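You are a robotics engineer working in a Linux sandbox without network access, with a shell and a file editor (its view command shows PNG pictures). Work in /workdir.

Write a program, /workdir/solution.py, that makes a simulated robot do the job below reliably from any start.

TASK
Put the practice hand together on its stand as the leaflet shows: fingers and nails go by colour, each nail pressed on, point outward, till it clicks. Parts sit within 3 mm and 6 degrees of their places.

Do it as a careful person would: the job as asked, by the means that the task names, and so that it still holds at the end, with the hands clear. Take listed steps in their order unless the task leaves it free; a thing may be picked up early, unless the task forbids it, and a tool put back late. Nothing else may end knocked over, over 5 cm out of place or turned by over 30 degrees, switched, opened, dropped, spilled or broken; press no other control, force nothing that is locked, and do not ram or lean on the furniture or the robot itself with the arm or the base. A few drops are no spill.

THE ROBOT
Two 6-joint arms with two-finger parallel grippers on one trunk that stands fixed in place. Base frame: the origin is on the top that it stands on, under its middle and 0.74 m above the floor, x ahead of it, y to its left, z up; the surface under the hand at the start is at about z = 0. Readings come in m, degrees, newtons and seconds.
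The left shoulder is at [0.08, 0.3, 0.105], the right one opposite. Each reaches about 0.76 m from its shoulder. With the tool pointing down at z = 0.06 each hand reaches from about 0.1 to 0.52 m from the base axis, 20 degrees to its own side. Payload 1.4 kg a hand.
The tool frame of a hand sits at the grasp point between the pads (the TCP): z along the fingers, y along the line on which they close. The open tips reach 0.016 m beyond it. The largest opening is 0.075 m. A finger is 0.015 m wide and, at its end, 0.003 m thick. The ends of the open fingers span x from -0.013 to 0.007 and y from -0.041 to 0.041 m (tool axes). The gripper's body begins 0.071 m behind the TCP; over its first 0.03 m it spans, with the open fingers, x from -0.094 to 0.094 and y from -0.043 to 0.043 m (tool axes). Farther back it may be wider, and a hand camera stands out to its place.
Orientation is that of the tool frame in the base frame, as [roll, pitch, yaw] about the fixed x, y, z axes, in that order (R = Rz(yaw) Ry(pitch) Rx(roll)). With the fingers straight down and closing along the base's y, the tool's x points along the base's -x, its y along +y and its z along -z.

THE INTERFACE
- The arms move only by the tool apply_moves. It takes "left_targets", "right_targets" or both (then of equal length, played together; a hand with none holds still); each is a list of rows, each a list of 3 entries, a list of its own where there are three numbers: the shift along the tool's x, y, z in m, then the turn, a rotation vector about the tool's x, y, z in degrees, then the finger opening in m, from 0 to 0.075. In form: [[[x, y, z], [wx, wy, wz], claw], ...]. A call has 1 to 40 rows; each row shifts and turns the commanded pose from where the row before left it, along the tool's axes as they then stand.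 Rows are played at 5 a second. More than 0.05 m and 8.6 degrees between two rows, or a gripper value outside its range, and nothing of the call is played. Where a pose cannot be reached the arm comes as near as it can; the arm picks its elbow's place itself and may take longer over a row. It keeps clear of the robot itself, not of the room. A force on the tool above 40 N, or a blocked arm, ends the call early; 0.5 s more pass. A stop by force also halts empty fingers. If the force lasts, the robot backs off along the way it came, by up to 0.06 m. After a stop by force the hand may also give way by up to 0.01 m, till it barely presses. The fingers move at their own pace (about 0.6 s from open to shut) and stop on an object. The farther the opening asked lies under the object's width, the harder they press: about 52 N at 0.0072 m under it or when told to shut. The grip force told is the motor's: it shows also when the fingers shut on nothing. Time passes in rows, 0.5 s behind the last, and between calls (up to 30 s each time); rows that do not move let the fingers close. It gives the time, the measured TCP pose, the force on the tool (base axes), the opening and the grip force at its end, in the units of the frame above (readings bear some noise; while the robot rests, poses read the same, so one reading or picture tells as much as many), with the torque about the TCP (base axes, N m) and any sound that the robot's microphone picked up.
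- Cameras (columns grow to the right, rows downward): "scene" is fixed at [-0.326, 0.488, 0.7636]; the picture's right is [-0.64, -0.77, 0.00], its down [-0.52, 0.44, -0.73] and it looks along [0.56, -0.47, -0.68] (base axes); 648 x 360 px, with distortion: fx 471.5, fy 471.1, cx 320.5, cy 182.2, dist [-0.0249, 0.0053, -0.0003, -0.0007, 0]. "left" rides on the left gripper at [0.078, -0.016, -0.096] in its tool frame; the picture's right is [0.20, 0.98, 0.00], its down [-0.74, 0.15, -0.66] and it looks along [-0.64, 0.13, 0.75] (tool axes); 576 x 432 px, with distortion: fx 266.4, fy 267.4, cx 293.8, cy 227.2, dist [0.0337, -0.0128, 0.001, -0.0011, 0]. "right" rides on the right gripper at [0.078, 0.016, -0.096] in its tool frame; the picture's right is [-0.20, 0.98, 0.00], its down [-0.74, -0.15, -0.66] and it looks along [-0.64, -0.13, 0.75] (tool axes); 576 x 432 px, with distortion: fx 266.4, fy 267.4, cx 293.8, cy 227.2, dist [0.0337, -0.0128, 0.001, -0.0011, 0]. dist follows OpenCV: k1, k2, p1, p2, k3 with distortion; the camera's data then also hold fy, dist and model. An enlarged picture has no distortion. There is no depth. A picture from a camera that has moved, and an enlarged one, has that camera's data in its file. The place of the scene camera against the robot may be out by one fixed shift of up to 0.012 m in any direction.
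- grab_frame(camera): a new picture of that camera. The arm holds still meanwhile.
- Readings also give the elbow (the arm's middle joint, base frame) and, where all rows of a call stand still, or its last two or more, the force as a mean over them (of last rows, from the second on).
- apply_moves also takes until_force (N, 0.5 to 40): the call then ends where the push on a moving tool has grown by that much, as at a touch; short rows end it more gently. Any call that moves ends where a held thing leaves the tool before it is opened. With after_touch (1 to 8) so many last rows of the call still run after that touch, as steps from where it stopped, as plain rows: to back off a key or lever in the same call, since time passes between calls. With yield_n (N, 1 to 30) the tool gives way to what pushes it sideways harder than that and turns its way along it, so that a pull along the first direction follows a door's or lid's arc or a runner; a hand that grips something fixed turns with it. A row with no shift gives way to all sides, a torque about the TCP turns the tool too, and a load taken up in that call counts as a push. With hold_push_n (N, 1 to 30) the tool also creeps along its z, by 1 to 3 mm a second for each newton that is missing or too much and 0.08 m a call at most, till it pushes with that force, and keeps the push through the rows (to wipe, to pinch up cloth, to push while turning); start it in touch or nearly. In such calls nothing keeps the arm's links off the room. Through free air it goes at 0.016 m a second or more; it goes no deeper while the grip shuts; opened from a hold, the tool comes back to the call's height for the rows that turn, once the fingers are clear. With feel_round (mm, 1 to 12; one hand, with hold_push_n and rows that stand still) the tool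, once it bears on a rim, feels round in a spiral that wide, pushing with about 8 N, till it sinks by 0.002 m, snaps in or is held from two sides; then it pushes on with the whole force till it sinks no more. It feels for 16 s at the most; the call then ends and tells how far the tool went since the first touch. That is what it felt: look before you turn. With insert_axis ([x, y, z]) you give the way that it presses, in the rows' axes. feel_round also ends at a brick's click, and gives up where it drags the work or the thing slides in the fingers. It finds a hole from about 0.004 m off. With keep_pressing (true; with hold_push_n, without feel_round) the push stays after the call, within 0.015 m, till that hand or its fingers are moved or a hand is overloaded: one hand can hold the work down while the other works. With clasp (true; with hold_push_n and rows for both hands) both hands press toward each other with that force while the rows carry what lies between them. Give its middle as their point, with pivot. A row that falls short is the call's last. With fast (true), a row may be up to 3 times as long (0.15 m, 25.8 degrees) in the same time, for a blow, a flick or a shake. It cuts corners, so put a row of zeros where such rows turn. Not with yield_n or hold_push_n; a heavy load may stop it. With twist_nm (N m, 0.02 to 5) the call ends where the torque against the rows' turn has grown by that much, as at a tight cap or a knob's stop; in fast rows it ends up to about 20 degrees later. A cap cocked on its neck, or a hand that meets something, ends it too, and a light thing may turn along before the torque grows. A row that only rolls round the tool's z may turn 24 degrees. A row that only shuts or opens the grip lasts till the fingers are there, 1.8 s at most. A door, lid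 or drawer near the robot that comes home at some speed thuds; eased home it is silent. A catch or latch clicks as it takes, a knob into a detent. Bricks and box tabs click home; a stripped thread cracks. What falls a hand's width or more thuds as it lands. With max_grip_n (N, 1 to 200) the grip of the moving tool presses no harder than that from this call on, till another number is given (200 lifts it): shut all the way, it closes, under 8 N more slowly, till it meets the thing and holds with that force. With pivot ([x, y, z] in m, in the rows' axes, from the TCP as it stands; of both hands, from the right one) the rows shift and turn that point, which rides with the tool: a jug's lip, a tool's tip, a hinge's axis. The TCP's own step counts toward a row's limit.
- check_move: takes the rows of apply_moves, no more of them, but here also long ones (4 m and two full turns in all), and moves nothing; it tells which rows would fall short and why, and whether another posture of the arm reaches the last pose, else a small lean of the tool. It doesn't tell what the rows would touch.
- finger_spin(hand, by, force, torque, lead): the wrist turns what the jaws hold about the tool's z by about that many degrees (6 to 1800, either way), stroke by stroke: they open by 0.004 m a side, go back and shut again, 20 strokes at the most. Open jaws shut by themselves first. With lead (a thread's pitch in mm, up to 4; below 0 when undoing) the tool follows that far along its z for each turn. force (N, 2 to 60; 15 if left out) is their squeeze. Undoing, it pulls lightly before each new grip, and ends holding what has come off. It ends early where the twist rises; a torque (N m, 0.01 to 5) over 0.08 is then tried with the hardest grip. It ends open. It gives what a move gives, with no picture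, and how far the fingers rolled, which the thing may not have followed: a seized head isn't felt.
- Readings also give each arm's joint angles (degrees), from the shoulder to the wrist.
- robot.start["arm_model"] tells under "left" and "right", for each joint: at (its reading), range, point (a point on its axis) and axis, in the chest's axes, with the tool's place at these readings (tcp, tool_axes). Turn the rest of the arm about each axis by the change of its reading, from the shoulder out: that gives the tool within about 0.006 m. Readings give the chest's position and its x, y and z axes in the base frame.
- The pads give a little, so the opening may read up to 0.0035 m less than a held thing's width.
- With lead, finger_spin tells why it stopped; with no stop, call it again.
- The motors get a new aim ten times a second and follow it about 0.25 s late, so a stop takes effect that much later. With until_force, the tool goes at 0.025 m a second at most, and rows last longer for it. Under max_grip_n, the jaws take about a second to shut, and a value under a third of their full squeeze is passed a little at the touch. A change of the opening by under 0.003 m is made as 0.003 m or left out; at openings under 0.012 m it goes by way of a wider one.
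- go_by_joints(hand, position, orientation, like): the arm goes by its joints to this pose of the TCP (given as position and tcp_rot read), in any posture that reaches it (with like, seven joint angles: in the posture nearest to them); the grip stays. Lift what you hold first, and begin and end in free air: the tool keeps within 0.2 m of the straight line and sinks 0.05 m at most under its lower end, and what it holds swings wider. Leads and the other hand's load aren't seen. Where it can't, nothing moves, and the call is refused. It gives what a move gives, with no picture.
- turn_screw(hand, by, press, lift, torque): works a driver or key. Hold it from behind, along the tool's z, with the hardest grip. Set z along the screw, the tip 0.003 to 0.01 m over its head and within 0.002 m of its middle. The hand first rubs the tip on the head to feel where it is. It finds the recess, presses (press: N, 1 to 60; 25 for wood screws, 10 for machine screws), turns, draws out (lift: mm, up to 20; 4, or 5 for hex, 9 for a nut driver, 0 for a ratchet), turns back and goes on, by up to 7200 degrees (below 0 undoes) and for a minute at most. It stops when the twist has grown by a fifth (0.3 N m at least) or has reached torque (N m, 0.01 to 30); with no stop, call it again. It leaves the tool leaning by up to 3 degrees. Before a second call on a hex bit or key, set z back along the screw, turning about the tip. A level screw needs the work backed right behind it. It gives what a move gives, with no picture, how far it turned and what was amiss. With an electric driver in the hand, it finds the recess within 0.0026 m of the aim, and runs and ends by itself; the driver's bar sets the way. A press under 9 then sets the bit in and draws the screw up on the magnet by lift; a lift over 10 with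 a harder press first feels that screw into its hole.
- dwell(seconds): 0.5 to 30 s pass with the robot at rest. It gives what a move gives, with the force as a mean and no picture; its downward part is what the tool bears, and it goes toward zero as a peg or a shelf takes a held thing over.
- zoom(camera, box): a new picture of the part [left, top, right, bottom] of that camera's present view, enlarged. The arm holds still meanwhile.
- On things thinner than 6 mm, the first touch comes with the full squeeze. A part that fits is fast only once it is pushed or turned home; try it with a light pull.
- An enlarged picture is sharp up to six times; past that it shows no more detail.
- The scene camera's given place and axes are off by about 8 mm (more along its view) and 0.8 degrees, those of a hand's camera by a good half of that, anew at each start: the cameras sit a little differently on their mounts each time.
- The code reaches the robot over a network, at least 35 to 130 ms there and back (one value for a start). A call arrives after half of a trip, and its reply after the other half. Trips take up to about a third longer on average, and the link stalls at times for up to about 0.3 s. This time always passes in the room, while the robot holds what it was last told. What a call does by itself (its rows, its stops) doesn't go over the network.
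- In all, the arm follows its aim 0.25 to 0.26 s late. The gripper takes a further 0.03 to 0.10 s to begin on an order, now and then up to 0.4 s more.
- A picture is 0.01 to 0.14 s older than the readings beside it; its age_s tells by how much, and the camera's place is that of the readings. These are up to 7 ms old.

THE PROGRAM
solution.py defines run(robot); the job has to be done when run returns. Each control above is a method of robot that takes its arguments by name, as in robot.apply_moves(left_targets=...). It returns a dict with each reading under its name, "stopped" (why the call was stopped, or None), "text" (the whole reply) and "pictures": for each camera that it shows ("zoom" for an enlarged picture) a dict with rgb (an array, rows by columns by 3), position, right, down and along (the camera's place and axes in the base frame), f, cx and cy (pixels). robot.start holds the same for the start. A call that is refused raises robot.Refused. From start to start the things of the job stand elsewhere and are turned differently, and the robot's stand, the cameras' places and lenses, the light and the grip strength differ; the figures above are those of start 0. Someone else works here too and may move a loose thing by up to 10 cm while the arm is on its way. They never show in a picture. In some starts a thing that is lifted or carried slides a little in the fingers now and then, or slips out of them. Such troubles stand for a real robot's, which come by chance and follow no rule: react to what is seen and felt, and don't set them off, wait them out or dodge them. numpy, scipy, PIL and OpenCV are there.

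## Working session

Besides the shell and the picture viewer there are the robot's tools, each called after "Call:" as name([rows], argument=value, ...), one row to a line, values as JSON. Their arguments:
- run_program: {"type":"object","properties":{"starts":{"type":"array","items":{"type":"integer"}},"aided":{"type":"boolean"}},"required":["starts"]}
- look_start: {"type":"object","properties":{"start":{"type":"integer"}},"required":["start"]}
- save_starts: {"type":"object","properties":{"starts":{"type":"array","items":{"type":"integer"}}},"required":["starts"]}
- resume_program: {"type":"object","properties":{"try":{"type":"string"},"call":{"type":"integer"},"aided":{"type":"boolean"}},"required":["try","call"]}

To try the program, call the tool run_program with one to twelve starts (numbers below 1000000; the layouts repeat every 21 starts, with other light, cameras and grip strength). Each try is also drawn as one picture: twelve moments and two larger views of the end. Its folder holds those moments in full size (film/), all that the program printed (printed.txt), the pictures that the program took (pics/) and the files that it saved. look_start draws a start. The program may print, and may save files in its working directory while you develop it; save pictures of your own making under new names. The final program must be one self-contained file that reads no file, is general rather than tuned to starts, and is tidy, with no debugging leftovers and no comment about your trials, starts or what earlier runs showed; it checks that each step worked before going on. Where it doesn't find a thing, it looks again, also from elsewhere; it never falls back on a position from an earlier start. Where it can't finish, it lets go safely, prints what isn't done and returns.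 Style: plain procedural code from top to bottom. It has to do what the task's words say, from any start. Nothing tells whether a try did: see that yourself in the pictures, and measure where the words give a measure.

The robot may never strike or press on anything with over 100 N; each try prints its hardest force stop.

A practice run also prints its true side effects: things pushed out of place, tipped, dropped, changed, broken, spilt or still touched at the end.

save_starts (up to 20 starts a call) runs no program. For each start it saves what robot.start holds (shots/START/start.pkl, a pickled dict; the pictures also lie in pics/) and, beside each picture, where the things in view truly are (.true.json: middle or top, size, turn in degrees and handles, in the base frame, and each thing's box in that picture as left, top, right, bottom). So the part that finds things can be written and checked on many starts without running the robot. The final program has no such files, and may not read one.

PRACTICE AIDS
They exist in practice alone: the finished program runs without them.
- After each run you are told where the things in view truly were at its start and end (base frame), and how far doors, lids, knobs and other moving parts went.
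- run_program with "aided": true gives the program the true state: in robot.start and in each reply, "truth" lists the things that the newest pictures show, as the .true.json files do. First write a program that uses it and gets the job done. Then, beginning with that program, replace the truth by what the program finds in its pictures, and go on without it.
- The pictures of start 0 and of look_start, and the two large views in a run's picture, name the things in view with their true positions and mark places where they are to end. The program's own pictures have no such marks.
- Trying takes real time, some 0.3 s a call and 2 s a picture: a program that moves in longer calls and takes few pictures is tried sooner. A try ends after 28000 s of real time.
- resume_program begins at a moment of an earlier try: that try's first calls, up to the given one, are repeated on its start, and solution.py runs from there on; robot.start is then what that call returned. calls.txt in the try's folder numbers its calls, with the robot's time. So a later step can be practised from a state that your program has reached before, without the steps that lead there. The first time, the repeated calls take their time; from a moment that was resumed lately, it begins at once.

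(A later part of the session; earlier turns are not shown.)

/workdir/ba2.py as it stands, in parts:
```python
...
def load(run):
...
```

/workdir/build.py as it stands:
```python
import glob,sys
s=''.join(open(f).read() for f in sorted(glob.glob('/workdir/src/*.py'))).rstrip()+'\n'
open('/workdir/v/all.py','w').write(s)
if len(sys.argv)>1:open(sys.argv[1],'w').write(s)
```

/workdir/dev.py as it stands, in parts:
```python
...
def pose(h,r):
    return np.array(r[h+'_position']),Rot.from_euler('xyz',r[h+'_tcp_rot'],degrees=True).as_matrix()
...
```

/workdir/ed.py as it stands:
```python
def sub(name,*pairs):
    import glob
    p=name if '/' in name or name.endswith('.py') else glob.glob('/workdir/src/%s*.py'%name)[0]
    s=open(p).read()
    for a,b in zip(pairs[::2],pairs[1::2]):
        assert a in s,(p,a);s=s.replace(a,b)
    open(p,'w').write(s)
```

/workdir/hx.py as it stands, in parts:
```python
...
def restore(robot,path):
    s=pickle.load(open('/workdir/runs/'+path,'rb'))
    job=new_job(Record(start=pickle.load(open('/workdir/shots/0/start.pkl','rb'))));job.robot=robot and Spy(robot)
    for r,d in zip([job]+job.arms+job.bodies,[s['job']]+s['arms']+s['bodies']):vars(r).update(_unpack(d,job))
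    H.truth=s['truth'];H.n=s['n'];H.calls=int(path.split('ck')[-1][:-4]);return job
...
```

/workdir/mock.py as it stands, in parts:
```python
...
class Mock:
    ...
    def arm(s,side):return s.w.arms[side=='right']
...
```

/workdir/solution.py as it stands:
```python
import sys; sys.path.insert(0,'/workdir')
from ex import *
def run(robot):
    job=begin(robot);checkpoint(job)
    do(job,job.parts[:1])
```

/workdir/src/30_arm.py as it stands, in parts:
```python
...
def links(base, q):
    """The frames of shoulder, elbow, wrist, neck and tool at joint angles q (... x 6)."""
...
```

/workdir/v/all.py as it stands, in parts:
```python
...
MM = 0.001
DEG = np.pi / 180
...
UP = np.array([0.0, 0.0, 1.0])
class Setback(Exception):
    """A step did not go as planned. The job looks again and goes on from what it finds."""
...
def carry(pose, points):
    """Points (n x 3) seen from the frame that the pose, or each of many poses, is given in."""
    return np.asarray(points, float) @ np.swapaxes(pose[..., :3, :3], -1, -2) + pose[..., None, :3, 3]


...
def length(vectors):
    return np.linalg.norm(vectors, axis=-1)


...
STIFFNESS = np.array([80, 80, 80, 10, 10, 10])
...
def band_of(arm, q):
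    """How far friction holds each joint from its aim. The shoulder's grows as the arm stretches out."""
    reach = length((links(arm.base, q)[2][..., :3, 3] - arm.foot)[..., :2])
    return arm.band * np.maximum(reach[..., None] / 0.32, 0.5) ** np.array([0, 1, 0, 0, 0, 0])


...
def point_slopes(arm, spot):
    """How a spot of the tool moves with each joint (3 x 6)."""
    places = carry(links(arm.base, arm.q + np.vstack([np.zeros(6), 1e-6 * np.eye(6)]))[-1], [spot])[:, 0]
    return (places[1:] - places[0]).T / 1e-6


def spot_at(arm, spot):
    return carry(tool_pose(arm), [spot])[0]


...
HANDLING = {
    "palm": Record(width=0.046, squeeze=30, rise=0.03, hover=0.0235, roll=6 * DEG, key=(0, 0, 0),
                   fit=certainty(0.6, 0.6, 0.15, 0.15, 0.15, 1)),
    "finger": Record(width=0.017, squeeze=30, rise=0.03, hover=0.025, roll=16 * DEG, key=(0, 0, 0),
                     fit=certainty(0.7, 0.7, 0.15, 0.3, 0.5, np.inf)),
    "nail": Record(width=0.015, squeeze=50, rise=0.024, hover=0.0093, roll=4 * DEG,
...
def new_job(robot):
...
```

```bash
cd /workdir && cat > t11.py <<'E'
from hx import *
import re
job=new_job(Record(start=pickle.load(open('/workdir/shots/0/start.pkl','rb'))));arm=job.arms[0]
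A=[];B=[]
for s in (1,2,6,14):
    m=np.load(f'runs/038_start{s}/misses.npy');ev=[]
    for l in open(f'runs/038_start{s}/log.txt',errors='ignore'):
        t=int(l[1:l.index(']')]) if l[0]=='[' else 0
        if '] shut' in l:ev.append([t,None])
        if ('] review' in l or '] advance' in l or 'set in' in l) and ev and ev[-1][1] is None:ev[-1][1]=t-4
    for r in m:
        held=any(a+.6<r[-1]<(b or 0) for a,b in ev);free=not any(a-6<r[-1]<(b or 999)+5 for a,b in ev)
        if r[0]<3*DEG or not(held or free):continue
        arm.q=r[37:43];lag=r[31:37]-arm.q;way=np.sign(r[25:31]-r[19:25]);lag=lag-way*band_of(arm,arm.q)
        J=UP@point_slopes(arm,np.array([0,0,.02]))/STIFFNESS
        (A if held else B).append(np.r_[lag,J])
A=np.array(A);B=np.array(B);print(len(A),len(B));print('free',np.median(B[:,:6],0)/DEG*10,'held',np.median(A[:,:6],0)/DEG*10)
for j in (1,2,3):
    y=A[:,j]-np.median(B[:,j]);x=A[:,6+j];print(j,'N',np.round(x@y/(x@x),2),np.round(np.std(y-x*(x@y/(x@x)))/DEG,2))
E
python3 t11.py
```

```text
46 105
free [-0.3 -0.1 -1.5  1.   0.4 -0.2] held [-0.1 -4.1 -4.7  0.2 -2.1  0.1]
1 N 1.22 0.54
2 N 1.94 0.61
3 N 1.54 0.62
```

```bash
cd /workdir && cat > e.py <<'E'
from ed import sub
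sub('60','''def point_slopes(arm, spot):
    """How a spot of the tool moves with each joint (3 x 6)."""
    places = carry(links(arm.base, arm.q + np.vstack([np.zeros(6), 1e-6 * np.eye(6)]))[-1], [spot])[:, 0]
''','''def point_slopes(arm, spot, q=None):
    """How a spot of the tool moves with each joint (3 x 6), where the arm is or at joint angles q."""
    q = arm.q if q is None else q
    places = carry(links(arm.base, q + np.vstack([np.zeros(6), 1e-6 * np.eye(6)]))[-1], [spot])[:, 0]
''','''def learn_friction(''','''def lead_of(arm, q):
    """How far the aims have to lead the joints, with the weight of the load."""
    if arm.load is None:
        return arm.lead
    return arm.lead + HANDLING[arm.load.kind].weight * point_slopes(arm, arm.load.pose[:3, 3], q)[Z] / STIFFNESS


def learn_friction(''','arm.aim - arm.q - arm.lead, band_of','arm.aim - arm.q - lead_of(arm, arm.q), band_of',
'aims.append(q + arm.lead + ways','aims.append(q + lead_of(arm, q) + ways',
'''    for _ in range(8):
        slopes = point_slopes(arm, spot)
        miss = target - spot_at(arm, spot) + drop * slopes[:, 1] / slopes[Z, 1]
''','''    lead = arm.lead
    for attempt in range(8):
        slopes = point_slopes(arm, spot)
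        miss = target - spot_at(arm, spot) + drop * slopes[:, 1] / slopes[Z, 1]
        if attempt > 2 and length(miss) > 5 * MM:
            arm.lead = lead
            raise Setback(f"something is in the way of the {arm.side} hand")
''')
sub('80',"the part's width and the jaws' squeeze in N;","the part's width, its weight and the jaws' squeeze in N;",'width=0.046, squeeze','width=0.046, weight=1.4, squeeze','width=0.017, squeeze','width=0.017, weight=0.1, squeeze','width=0.015, squeeze','width=0.015, weight=0.0, squeeze')
E
python3 e.py; python3 build.py;  timeout 250 python3 mock.py 4 | tail -15
```

```text
4 calls 110 robot s 125 cpu 8 +----------
```

Call:
run_program(starts=[7,15,16,6], aided=true)

```text
start 7: the program ran to its end; ended at 412 s after 321 calls; force stops 0; side effects: none; picture: runs/039_start7/film.png
truly, at the start (base frame, m): hand stand middle [0.48, -0.054, 0.015], turned -1.0 degrees; practice palm middle [0.72, -0.03, 0.011], turned -162.0 degrees; red ball thumb middle [0.04, 0.078, 0.008], turned 95.0 degrees; yellow ball finger middle [0.289, 0.07, 0.008], turned 0.0 degrees; green ball finger middle [0.142, 0.179, 0.008], turned -53.0 degrees; blue ball finger middle [0.369, 0.141, 0.008], turned 115.0 degrees; purple ball finger middle [0.21, 0.059, 0.008], turned 169.0 degrees; red almond nail middle [0.293, 0.142, 0.006], turned -117.0 degrees; yellow almond nail middle [0.156, 0.01, 0.006], turned 57.0 degrees; green almond nail middle [0.339, 0.041, 0.006], turned -22.0 degrees; blue almond nail middle [0.238, -0.005, 0.006], turned 26.0 degrees; purple almond nail middle [0.174, -0.036, 0.005], turned -72.0 degrees; leaflet middle [0.59, -0.332, 0.133], turned 172.0 degrees; tip holder middle [0.217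, -0.074, 0.01], turned -7.0 degrees
truly, at the end (base frame, m): hand stand middle [0.48, -0.054, 0.015], turned -1.0 degrees; practice palm middle [0.481, -0.097, 0.023], turned -1.0 degrees; red ball thumb middle [0.04, 0.078, 0.008], turned 95.0 degrees; yellow ball finger middle [0.289, 0.07, 0.008], turned 0.0 degrees; green ball finger middle [0.142, 0.179, 0.008], turned -53.0 degrees; blue ball finger middle [0.369, 0.141, 0.008], turned 115.0 degrees; purple ball finger middle [0.21, 0.059, 0.008], turned 169.0 degrees; red almond nail middle [0.293, 0.142, 0.006], turned -117.0 degrees; yellow almond nail middle [0.156, 0.01, 0.006], turned 57.0 degrees; green almond nail middle [0.339, 0.041, 0.006], turned -22.0 degrees; blue almond nail middle [0.238, -0.005, 0.006], turned 26.0 degrees; purple almond nail middle [0.175, -0.033, 0.005], turned -81.0 degrees; leaflet middle [0.59, -0.332, 0.133], turned 172.0 degrees; tip holder middle [0.222, -0.064, 0.01], turned -3.0 degrees

start 15: the program ran to its end; ended at 318 s after 202 calls; force stops 0; side effects: none; picture: runs/039_start15/film.png
truly, at the start (base frame, m): hand stand middle [0.488, -0.037, 0.015], turned 5.0 degrees; practice palm middle [0.753, 0.042, 0.011], turned 115.0 degrees; red ball thumb middle [0.231, -0.161, 0.008], turned -89.0 degrees; yellow ball finger middle [0.317, 0.17, 0.008], turned 21.0 degrees; green ball finger middle [0.202, 0.166, 0.008], turned 75.0 degrees; blue ball finger middle [0.375, 0.158, 0.008], turned -13.0 degrees; purple ball finger middle [0.197, 0.032, 0.008], turned 32.0 degrees; red almond nail middle [0.321, -0.154, 0.006], turned 138.0 degrees; yellow almond nail middle [0.257, 0.083, 0.006], turned -43.0 degrees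; green almond nail middle [0.33, -0.009, 0.006], turned -147.0 degrees; blue almond nail middle [0.247, -0.113, 0.006], turned -116.0 degrees; purple almond nail middle [0.148, -0.178, 0.006], turned -81.0 degrees; leaflet middle [0.51, -0.326, 0.133], turned -174.0 degrees; tip holder middle [0.245, -0.047, 0.01], turned 0.0 degrees
truly, at the end (base frame, m): hand stand middle [0.488, -0.037, 0.015], turned 5.0 degrees; practice palm middle [0.492, -0.08, 0.023], turned 5.0 degrees; red ball thumb middle [0.231, -0.161, 0.008], turned -89.0 degrees; yellow ball finger middle [0.317, 0.17, 0.008], turned 21.0 degrees; green ball finger middle [0.202, 0.166, 0.008], turned 75.0 degrees; blue ball finger middle [0.375, 0.158, 0.008], turned -13.0 degrees; purple ball finger middle [0.197, 0.032, 0.008], turned 32.0 degrees; red almond nail middle [0.321, -0.154, 0.006], turned 138.0 degrees; yellow almond nail middle [0.257, 0.083, 0.006], turned -43.0 degrees; green almond nail middle [0.33, -0.009, 0.006], turned -147.0 degrees; blue almond nail middle [0.247, -0.113, 0.006], turned -116.0 degrees; purple almond nail middle [0.148, -0.178, 0.006], turned -81.0 degrees; leaflet middle [0.51, -0.326, 0.133], turned -174.0 degrees; tip holder middle [0.245, -0.047, 0.01], turned 0.0 degrees

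start 16: the program ran to its end; ended at 237 s after 148 calls; force stops 0; side effects: none; picture: runs/039_start16/film.png
truly, at the start (base frame, m): hand stand middle [0.492, -0.023, 0.015], turned 1.0 degrees; practice palm middle [0.749, -0.074, 0.011], turned -65.0 degrees; red ball thumb middle [0.113, 0.144, 0.008], turned -121.0 degrees; yellow ball finger middle [0.371, 0.189, 0.008], turned 17.0 degrees; green ball finger middle [0.114, 0.04, 0.008], turned 5.0 degrees; blue ball finger middle [0.338, 0.082, 0.008], turned -1.0 degrees; purple ball finger middle [0.208, 0.083, 0.008], turned 113.0 degrees; red almond nail middle [0.322, -0.136, 0.006], turned -23.0 degrees; yellow almond nail middle [0.2, -0.092, 0.006], turned 28.0 degrees; green almond nail middle [0.424, 0.148, 0.006], turned 11.0 degrees; blue almond nail middle [0.248, -0.123, 0.006], turned -18.0 degrees; purple almond nail middle [0.223, 0.152, 0.006], turned -30.0 degrees; leaflet middle [0.517, -0.346, 0.133], turned -174.0 degrees; tip holder middle [0.245, -0.047, 0.01], turned 0.0 degrees
truly, at the end (base frame, m): hand stand middle [0.492, -0.023, 0.015], turned 1.0 degrees; practice palm middle [0.494, -0.067, 0.023], turned 1.0 degrees; red ball thumb middle [0.113, 0.144, 0.008], turned -121.0 degrees; yellow ball finger middle [0.371, 0.189, 0.008], turned 17.0 degrees; green ball finger middle [0.114, 0.04, 0.008], turned 5.0 degrees; blue ball finger middle [0.338, 0.082, 0.008], turned -1.0 degrees; purple ball finger middle [0.208, 0.083, 0.008], turned 113.0 degrees; red almond nail middle [0.322, -0.136, 0.006], turned -23.0 degrees; yellow almond nail middle [0.2, -0.092, 0.006], turned 28.0 degrees; green almond nail middle [0.424, 0.148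, 0.006], turned 11.0 degrees; blue almond nail middle [0.248, -0.123, 0.006], turned -18.0 degrees; purple almond nail middle [0.223, 0.152, 0.006], turned -30.0 degrees; leaflet middle [0.517, -0.346, 0.133], turned -174.0 degrees; tip holder middle [0.245, -0.047, 0.01], turned 0.0 degrees

start 6: the program ran to its end; ended at 197 s after 101 calls; force stops 0; side effects: none; picture: runs/039_start6/film.png
truly, at the start (base frame, m): hand stand middle [0.498, -0.061, 0.015], turned 1.0 degrees; practice palm middle [0.736, -0.002, 0.011], turned 46.0 degrees; red ball thumb middle [0.15, -0.21, 0.008], turned 40.0 degrees; yellow ball finger middle [0.384, 0.168, 0.008], turned 20.0 degrees; green ball finger middle [0.164, 0.081, 0.008], turned -179.0 degrees; blue ball finger middle [0.36, 0.056, 0.008], turned 3.0 degrees; purple ball finger middle [0.276, 0.128, 0.008], turned 83.0 degrees; red almond nail middle [0.291, -0.043, 0.02], turned 0.0 degrees; yellow almond nail middle [0.086, 0.0, 0.006], turned 163.0 degrees; green almond nail middle [0.316, -0.125, 0.006], turned -169.0 degrees; blue almond nail middle [0.245, -0.043, 0.02], turned 0.0 degrees; purple almond nail middle [0.277, 0.057, 0.006], turned 119.0 degrees; leaflet middle [0.455, -0.334, 0.133], turned -173.0 degrees; tip holder middle [0.245, -0.047, 0.01], turned 0.0 degrees
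truly, at the end (base frame, m): hand stand middle [0.498, -0.061, 0.015], turned 1.0 degrees; practice palm middle [0.771, 0.021, 0.011], turned 76.0 degrees; red ball thumb middle [0.15, -0.21, 0.008], turned 40.0 degrees; yellow ball finger middle [0.384, 0.168, 0.008], turned 20.0 degrees; green ball finger middle [0.164, 0.081, 0.008], turned -179.0 degrees; blue ball finger middle [0.36, 0.056, 0.008], turned 3.0 degrees; purple ball finger middle [0.276, 0.128, 0.008], turned 83.0 degrees; purple almond nail middle [0.277, 0.057, 0.006], turned 119.0 degrees; leaflet middle [0.455, -0.334, 0.133], turned -173.0 degrees
```

```bash
cd /workdir && for s in 6 7 15 16; do echo == $s; grep -av "] fit\|] snap\|CHECK\|leaflet \[\| force \|renewed\|peek" runs/039_start$s/log.txt | sed 's/seated False clicked False //; s/advance palm \[.*\] T/adv T/; s/review palm \[[^]]*\]/rev/' | cut -c1-130 | head -42; done
```

```text
== 6
[85] adv T [736.  -2.  11.] yaw 46 tilt 0
[85] pinch left merit 0.0 opening 25 [ -24.3   71.8   20.6 -103.9   28.1  138.1] [[-22.1  65.5  13.7]]
[99] SETBACK something is in the way of the left hand
[100] adv T [738.  -3.  11.] yaw 46 tilt 0
[100] pinch left merit 0.0 opening 26 [ -24.    71.6   21.  -104.7   26.6  137.3] [[-22.   65.3  14. ]]
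[112] shut 0.0 T [760.  20.  11.] yaw 72 tilt 0
[112] SETBACK the jaws missed the palm
[128] adv T [760.  20.  11.] yaw 72 tilt 0
[128] pinch right merit -1.0 opening 14 [ -46.    64.5   17.8   79.2  -36.7 -159.4] [[-41.8  59.2  11. ]]
[152] SETBACK something is in the way of the right hand
[153] adv T [760.  20.  11.] yaw 72 tilt 0
[153] pinch left merit -0.9 opening 28 [   2.3   74.8   19.2 -127.3   34.   139.1] [[ 2.6 67.8 12.7]]
[183] shut 0.0 T [771.  21.  11.] yaw 76 tilt 0
[183] SETBACK the jaws missed the palm
[197] adv T [771.  21.  11.] yaw 76 tilt 0
[197] pinch right merit -1.2 opening 15 [ -46.3   65.    20.2   74.9  -39.8 -162. ] [[-41.9  59.7  13.6]]
[197] SETBACK the palm is out of reach
[197] adv T [771.  21.  11.] yaw 76 tilt 0
[197] pinch right merit -1.3 opening 19 [ -46.5   64.8   20.    74.8  -41.2 -163.2] [[-41.9  59.7  13.4]]
[197] SETBACK the palm is out of reach
[197] adv T [771.  21.  11.] yaw 76 tilt 0
[197] pinch right merit -1.3 opening 18 [ -46.4   64.9   19.9   74.   -41.1 -163.1] [[-41.9  59.6  13.3]]
[197] SETBACK the palm is out of reach
[197] adv T [771.  21.  11.] yaw 76 tilt 0
[197] pinch right merit -1.3 opening 17 [ -46.5   64.5   20.3   74.3  -41.4 -164.2] [[-41.9  59.4  13.6]]
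[197] SETBACK the palm is out of reach
[197] adv T [771.  21.  11.] yaw 76 tilt 0
[197] pinch right merit -1.2 opening 14 [ -45.    62.5   22.4   74.3  -39.1 -157. ] [[-41.3  56.6  16. ]]
[197] SETBACK the palm is out of reach
[197] adv T [771.  21.  11.] yaw 76 tilt 0
[197] pinch right merit -1.2 opening 15 [ -46.5   64.7   20.1   75.   -41.  -163.8] [[-41.9  59.6  13.5]]
[197] SETBACK the palm is out of reach
[197] adv T [771.  21.  11.] yaw 76 tilt 0
[197] pinch right merit -1.2 opening 15 [ -46.5   64.7   20.1   75.   -40.8 -163.4] [[-41.9  59.5  13.5]]
[197] SETBACK the palm is out of reach
[197] adv T [771.  21.  11.] yaw 76 tilt 0
[197] pinch right merit -1.3 opening 17 [ -46.6   64.7   18.3   75.   -41.1 -164.2] [[-41.9  59.6  11.7]]
[197] SETBACK the palm is out of reach
[197] adv T [771.  21.  11.] yaw 76 tilt 0
[197] pinch right merit -1.2 opening 15 [ -46.4   64.9   20.    75.5  -40.5 -162. ] [[-41.9  59.6  13.4]]
[197] SETBACK the palm is out of reach
[197] adv T [771.  21.  11.] yaw 76 tilt 0
== 7
[81] adv T [720. -30.  11.] yaw -162 tilt 0
[81] pinch right merit 0.3 opening 12 [  46.2   49.1   22.2 -113.5  -27.6  147.6] [[40.9 46.9 14.6]]
[98] SETBACK the right arm cannot reach
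[100] adv T [720. -30.  11.] yaw -162 tilt 0
[100] pinch right merit 0.1 opening 12 [  47.3   51.6   18.7   69.4   30.7 -163. ] [[41.8 49.6 11.1]]
[118] shut 4.8999999999999995 T [733. -39.  33.] yaw -177 tilt 30
[120] lifted T [729. -39.  53.] yaw -177 tilt 29 4.8999999999999995
[120] deliver [  47.6   51.    20.4   69.6   30.6 -163. ] seat inf rest 2.8 [ 257. -169.]
[139] rev TRUE off [-235.6  -95.6  -12.    87. ] tilt 0
[139] adv T [ 253. -193.   11.] yaw 86 tilt 0
[139] pick right [ -0.  -52.1  19.4 -90.    0.  162. ] cost 1.3
[154] shut 44.1 T [ 253. -195.   11.] yaw 85 tilt 0
[156] deliver [  1.  -52.8  17.3 -89.8  -0.3 162.4] seat 0.7 rest 2.0 [ 275. -183.]
[158] STOPPED stopped in row 8 (right hand): the held thing left the tool; the commanded pose is now the measured one
[158] SETBACK the palm slipped out of the jaws
[172] adv T [ 295. -151.   17.] yaw 67 tilt 6
[172] pick right [ -0.  -44.6  18.9 -90.    0.  171. ] cost 1.4
[180] shut 44.2 T [ 294. -153.   17.] yaw 65 tilt 6
[182] deliver [  1.5 -45.4  20.1 -89.4  -2.8 177.8] seat 1.1 rest 1.9 [ 269. -185.]
[189] STOPPED stopped in row 2 (right hand): the held thing left the tool; the commanded pose is now the measured one
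[189] SETBACK the palm slipped out of the jaws
[202] adv T [472. -98.  36.] yaw -4 tilt 16
[202] pick right [   0.   -51.4   18.6   90.     0.  -171. ] cost 1.1
[206] SETBACK the palm is not where it was
[214] adv T [472. -98.  36.] yaw -4 tilt 16
[214] pick right [   0.   -51.4   18.6   90.     0.  -171. ] cost 1.2
[217] SETBACK the palm is not where it was
[225] adv T [472. -98.  36.] yaw -4 tilt 16
[225] pick right [ -0.  -44.6  18.9 -90.    0.  171. ] cost 1.1
[242] shut 45.400000000000006 T [468. -97.  35.] yaw -9 tilt 15
[243] deliver [   6.4  -49.5   21.3  -85.5  -12.6 -177.4] seat 2.1 rest 2.4 [ 247. -199.]
[270] set in 0 0 [-4.  -3.  11.2 -0.2 -2.6 -1.4] TRUE off [-13.5  -5.3  13.    0. ] tilt 17
[292] set in 0 -1.8 [-4.6 -2.1 11.8  0.  -2.4  0.1] TRUE off [-14.6  -4.1  13.    2. ] tilt 17
[315] set in 0 1.8 [-9.5 -1.6 10.8 -0.5 -1.4  0. ] TRUE off [-19.6  -4.2  12.    2. ] tilt 16
[321] SETBACK something is in the way of the right hand
[321] adv T [485. -99.  47.] yaw 2 tilt 20
[321] deliver [   6.4  -49.5   21.3  -85.5  -12.6 -177.4] seat 2.4 rest 2.3 [ 285. -187.]
[334] rev TRUE off [-198.7  -99.2  -12.   127. ] tilt 0
[334] adv T [ 294. -194.   11.] yaw 126 tilt 0
[334] pick right [ -0.  -44.6  18.9 -90.    0.  171. ] cost 0.4
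[343] shut 43.3 T [ 295. -195.   11.] yaw 126 tilt 0
[344] deliver [  1.5 -45.2  19.9 -89.9  -1.6 169. ] seat 0.3 rest 1.8 [ 271. -173.]
== 15
[85] adv T [753.  42.  11.] yaw 115 tilt 0
[85] pinch left merit -0.3 opening 12 [ 47.   52.9  20.2 -94.  -35.9 147.9] [[41.6 49.1 13.2]]
[101] shut 0.0 T [757.  42.  11.] yaw 118 tilt 0
[101] SETBACK the jaws missed the palm
[113] adv T [757.  42.  11.] yaw 118 tilt 0
[113] pinch left merit -0.3 opening 12 [ 46.2  54.   23.6 -89.1 -32.9 144.5] [[41.7 49.3 16.6]]
[127] SETBACK something is in the way of the left hand
[129] adv T [757.  42.  11.] yaw 118 tilt 0
[129] pinch left merit -0.3 opening 12 [ 46.3  54.2  23.7 -88.7 -33.6 144.8] [[41.8 49.5 16.7]]
[140] SETBACK something is in the way of the left hand
[141] adv T [759.  41.  11.] yaw 118 tilt 0
[141] pinch left merit -0.4 opening 14 [ 46.7  53.6  21.  -90.9 -34.5 147.2] [[41.7 49.4 14. ]]
[152] SETBACK something is in the way of the left hand
[153] adv T [760.  41.  11.] yaw 118 tilt 0
[153] pinch left merit -0.4 opening 13 [ 46.2  53.9  23.6 -89.4 -32.9 144.8] [[41.7 49.3 16.5]]
[166] shut 4.4 T [757.  38.  31.] yaw 113 tilt 28
[167] lifted T [750.  38.  41.] yaw 113 tilt 26 4.4
[167] deliver [ 47.5  55.1  24.2 -89.2 -32.7 145.1] seat inf rest 50.6 [591. 165.]
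[174] STOPPED stopped in row 3 (left hand): the held thing left the tool; the commanded pose is now the measured one
[174] SETBACK the palm slipped out of the jaws
[186] adv T [555. 130.  19.] yaw 55 tilt 8
[186] pinch left merit 3.4 opening 53 [  0.  -61.7  19.1 -90.   -0.  138.3] [[ -0.  -67.2  11.2]]
[203] shut 41.8 T [552. 131.  18.] yaw 55 tilt 9
[204] lifted T [550. 132.  49.] yaw 55 tilt 9 41.8
[204] deliver [ -0.9 -59.1  18.6 -90.1  -0.2 139.3] seat inf rest 50.8 [547. 167.]
[213] rev TRUE off [ 65.7 237.  -12.   65. ] tilt 0
[213] adv T [545. 158.  11.] yaw 70 tilt 0
[213] pinch left merit 3.4 opening 52 [  0.  -59.2  20.  -90.   -0.  142.7] [[ -0.  -64.1  11.8]]
[229] shut 41.099999999999994 T [544. 157.  11.] yaw 69 tilt 0
[230] lifted T [543. 158.  37.] yaw 69 tilt 1 41.099999999999994
[230] deliver [  0.3 -58.3  18.5 -90.   -0.1 143. ] seat inf rest 50.5 [545. 167.]
[238] rev TRUE off [ 62.4 239.1 -12.   76. ] tilt 0
[238] adv T [543. 160.  11.] yaw 81 tilt 0
[238] pick left [ -0.  -41.7  19.5 -90.    0.  153. ] cost 2.3
[247] shut 44.2 T [543. 159.  11.] yaw 80 tilt 0
[248] deliver [  1.4 -41.4  21.6 -90.   -0.4 153.3] seat inf rest 2.6 [151. 113.]
[260] rev TRUE off [-330.5  217.2  -12.    80. ] tilt 0
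[260] adv T [154. 104.  11.] yaw 85 tilt 0
[260] pick right [ -0.  -61.6  18.9 -90.    0.  171. ] cost 0.3
[281] shut 43.9 T [153. 104.  11.] yaw 84 tilt 0
[283] deliver [  1.8 -61.5  21.6 -89.   -0.8 170. ] seat 0.8 rest 1.4 [133. 121.]
[314] set in 0 0 [-0.3  0.7 -0.6  0.4 -3.4 -0.1] TRUE off [-1.1 -0.3  2.   0. ] tilt 3
== 16
[76] adv T [749. -74.  11.] yaw -65 tilt 0
[76] pinch right merit 1.3 opening 58 [  0.3 -78.4  22.1 101.2  -7.8 132. ] [[ -0. -72.  15.]]
[100] STOPPED stopped in row 4 (right hand): the held thing left the tool; the commanded pose is now the measured one
[100] SETBACK the right arm stopped short
[102] adv T [752. -69.  11.] yaw -50 tilt 0
[102] pinch right merit 1.3 opening 58 [  0.3 -78.3  23.2 102.   -8.3 131.7] [[ -0.  -71.9  16.1]]
[106] SETBACK the palm is not where it was
[116] adv T [752. -69.  11.] yaw -50 tilt 0
[116] pinch right merit -1.3 opening 16 [ -57.3   -3.6   17.3  -52.1   45.8 -157.5] [[-55.5   3.8  11.5]]
[116] SETBACK the palm is out of reach
[116] adv T [752. -69.  11.] yaw -50 tilt 0
[116] pinch right merit -1.1 opening 55 [ -2.2 -76.4  22.7  87.3 -15.1 132.1] [[ -0.  -70.2  15.7]]
[116] SETBACK the palm is out of reach
[116] adv T [752. -69.  11.] yaw -50 tilt 0
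[116] pinch right merit -0.4 opening 62 [ -1.9 -77.8  23.8  81.6  -8.1 130.4] [[ -0.  -71.5  16.9]]
[132] shut 40.5 T [752. -69.  11.] yaw -52 tilt 1
[133] lifted T [750. -70.  33.] yaw -52 tilt 1 40.5
[133] deliver [ -1.4 -77.3  24.9  81.6  -8.4 129.9] seat inf rest 5.1 [293. 241.]
[144] rev TRUE off [-201.5  308.8  -12.    -5. ] tilt 0
[144] adv T [287. 240.  11.] yaw -4 tilt 0
[144] pick left [ -0.  -45.4  18.9  90.    0.  171. ] cost 1.3
[164] shut 47.0 T [286. 241.  11.] yaw -5 tilt 0
[165] deliver [  2.9 -47.7  17.7  93.4   1.8 166.8] seat inf rest 2.1 [ 175. -165.]
[178] rev TRUE off [-329.6  -96.6  -12.  -150. ] tilt 0
[178] adv T [ 178. -159.   11.] yaw -149 tilt 0
[178] pick right [   0.   -47.6   18.6  -90.     0.  -171. ] cost 0.2
[199] shut 42.7 T [ 180. -158.   11.] yaw -150 tilt 0
[200] deliver [   1.8  -49.9   19.1  -89.    -2.2 -172.4] seat 0.4 rest 1.3 [ 135. -141.]
[234] set in 0 0 [ 2.2 -0.1  2.9  0.5 -3.3 -0.1] TRUE off [-0.1 -1.1  1.  -0. ] tilt 2
[237] rev TRUE off [-0.1 -1.1  0.  -0. ] tilt 0
[237] advance palm [ 0.  -0.2  0.  -0.   0.  -0. ] seated True clicked False T [494. -67.  23.] yaw 1 tilt 0
[237] DONE palm TRUE off [-0.1 -1.1  0.  -0. ] tilt 0
```

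```bash
cd /workdir && cat > t11.py <<'E'
import numpy as np,glob,sys
np.set_printoptions(precision=1,suppress=True,linewidth=200)
m=np.load('runs/%s/misses.npy'%sys.argv[1]);a,b=map(float,sys.argv[2:4])
for r in m:
    if a<r[-1]<b:print(int(r[-1]),'miss',r[1:4]*1e3,'lead',np.degrees(r[7:13]),'q',np.degrees(r[38:41]),'err',np.degrees(r[37:43]-r[25:31]))
E
python3 t11.py 039_start6 92 113; grep -a "^\[\(9[0-9]\|10[0-9]\|11[0-2]\)\] \(fit\|TEXT\)" runs/039_start6/log.txt | cut -c1-150;  python3 t11.py 039_start15 118 128;python3 t11.py 039_start16 85 101;  grep -a "^\[\(9[0-9]\|10[0-9]\)\] \(fit\|TEXT\)" runs/039_start16/log.txt | cut -c1-150
```

```text
93 miss [-0.9  0.3 -1.5] lead [-0.1 -0.2  0.1 -0.1  0.  -0. ] q [57.1 46.  30.7] err [-0.   0.1 -0.1  0.4  0.  -0.2]
94 miss [-1.2  0.8  1.7] lead [-0.1 -0.3  0.1 -0.3  0.   0. ] q [64.  36.  33.4] err [ 0.1 -0.7  0.9 -0.1  0.1  0. ]
96 miss [ 2.7 -0.2 11.8] lead [-0.1 -0.1 -0.1 -0.2 -0.   0. ] q [63.9 41.1 27.1] err [ 0.  -0.6 -0.8  0.3 -0.2 -0.2]
97 miss [ 2.3 -1.4 12.5] lead [-0.1  0.3  0.3 -0.4  0.1  0.1] q [64.  41.1 27.1] err [ 0.  -1.  -0.1 -0.3  0.1 -0.1]
98 miss [ 2.  -2.3 12.5] lead [-0.1  0.6  0.3 -0.2 -0.2  0.1] q [63.8 41.7 26.5] err [-0.1 -1.3  0.6 -0.9 -0.   0.1]
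98 miss [ 2.8 -0.6 12.2] lead [ 0.1  1.  -0.1  0.2 -0.2  0.1] q [64.  41.1 27. ] err [ 0.1 -0.7 -0.6  0.1  0.1  0.1]
100 miss [ -1.8  -1.6 -10.8] lead [-0.1  0.3  0.3 -0.4  0.1  0.1] q [65.4 33.5 34.1] err [-0.2  0.7  0.5 -0.3 -0.1 -0.1]
105 miss [ 3.3 -1.   7.1] lead [ 0.1 -0.1 -0.  -0.2  0.3  0.3] q [56.9 44.9 31. ] err [ 0.1  0.1 -1.2  0.2  0.3  0.6]
107 miss [-0.4 -1.9 -3.8] lead [ 0.1 -0.1  0.2 -0.2  0.2  0.2] q [66.3 32.1 35.3] err [-0.2  0.5 -0.3  0.  -0.   0.4]
108 miss [1.  0.5 5.4] lead [ 0.1 -0.3  0.2 -0.2  0.2  0. ] q [64.9 39.8 28.4] err [ 0.1 -0.4 -0.3  0.2  0.2 -0. ]
109 miss [ 0.9  1.3 -0.1] lead [ 0.  -0.1  0.4 -0.4  0.1  0.1] q [65.3 40.2 27.9] err [ 0.1 -0.2  0.5 -0.5 -0.  -0. ]
[93] fit 20 left palm m0.75 n84 s1.2 [ 0.   4.6  0.4 -0.  -0.1  0. ]
[94] fit 21 left palm m0.68 n76 s0.5 [ 0.1  0.  -0.4  0.1 -0.   0.1]
[106] fit 22 left palm m0.80 n90 s1.3 [ 1.  -0.  -0.1 -0.   0.1  0.1]
[107] fit 23 left palm m0.65 n73 s1.4 [ 0.8  0.2  1.1 -0.  -0.2 -0. ]
121 miss [ 0.5 -0.2  0.4] lead [-0.1 -0.2  0.   0.1 -0.  -0.1] q [57.2 44.3 33.3] err [-0.   0.7 -1.5  1.2  0.   0.2]
122 miss [0.4 0.2 0.4] lead [-0.1 -0.4  0.2 -0.  -0.  -0.2] q [65.9 31.3 37.4] err [ 0.2  1.2 -2.7  1.9  0.5  0.1]
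124 miss [ 2.  -1.4  9.7] lead [-0.2 -0.6  0.4 -0.2 -0.2 -0.2] q [63.5 41.4 28.1] err [-0.1 -0.7 -0.  -0.3 -0.3 -0.1]
125 miss [3.1 0.1 9.6] lead [ 0.  -0.2  0.4 -0.  -0.  -0. ] q [63.6 41.5 27.9] err [ 0.1 -0.7  0.1 -0.6  0.1  0. ]
126 miss [ 3.5 -1.9  8.9] lead [-0.1  0.2  0.4  0.3 -0.  -0. ] q [63.7 41.6 27.4] err [-0.  -0.6  0.2 -1.1 -0.  -0.1]
127 miss [ 3.4 -2.3  9.3] lead [-0.1  0.5  0.1  0.7 -0.   0.2] q [63.6 41.9 27.1] err [-0.1 -0.7  0.3 -1.3 -0.1  0. ]
90 miss [-1.2  1.3  0.6] lead [ 0.1  0.  -0.1  0.   0.1 -0.1] q [55.7 46.1 32. ] err [ 0.  -0.2  0.1  0.1 -0.5 -0. ]
91 miss [-1.6 -0.6 -1.6] lead [ 0.1  0.1 -0.1 -0.   0.2 -0.1] q [63.3 36.  34.9] err [ 0.1 -0.8  1.8 -0.8  0.3 -0.1]
93 miss [-0.4 -1.6 -1.3] lead [ 0.   0.3 -0.3  0.2  0.1 -0.1] q [63.8 41.4 29.1] err [-0.1  0.1 -0.1  0.3  0.2  0.1]
94 miss [0.9 1.1 0.2] lead [ 0.1  0.2 -0.3 -0.   0.  -0.1] q [63.5 42.1 27.9] err [ 0.1 -0.2  0.7 -1.   0.2  0. ]
94 miss [-0.4 -0.8 -2.4] lead [-0.1  0.6 -0.6  0.3 -0.1 -0.1] q [63.5 42.6 27.9] err [-0.1 -0.   0.6 -0.4 -0.1 -0. ]
95 miss [ 0.2 -1.1 -2.8] lead [-0.1  0.6 -1.   0.6 -0.1 -0.1] q [63.5 42.7 27.7] err [-0.1  0.2  0.1 -0.1 -0.   0. ]
96 miss [-0.6 -0.  -2.9] lead [ 0.   0.4 -1.   0.8 -0.1 -0.1] q [63.4 42.8 27.7] err [ 0.   0.2  0.1 -0.1  0.   0. ]
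97 miss [-1.3  0.3 -0.9] lead [ 0.   0.3 -1.2  0.8 -0.1 -0.1] q [62.8 43.5 27.4] err [ 0.1 -0.3  0.7 -0.3  0.   0. ]
97 miss [-0.7 -0.2 -0.9] lead [ 0.   0.5 -1.6  1.1 -0.1 -0.1] q [62.9 43.3 27.4] err [-0.   0.1 -0.2  0.3 -0.1 -0.1]
[90] fit 20 right palm m0.75 n84 s1.4 [-1.6 -0.5 -1.8 -0.1  0.6 -0.9]
[91] fit 21 right palm m0.71 n79 s1.0 [0.7 0.2 0.6 0.1 0.1 0. ]
[106] fit 22 right palm m0.14 n16 s2.3 [-0.9  2.3  0.9  0.2 -0.   0.1]
```

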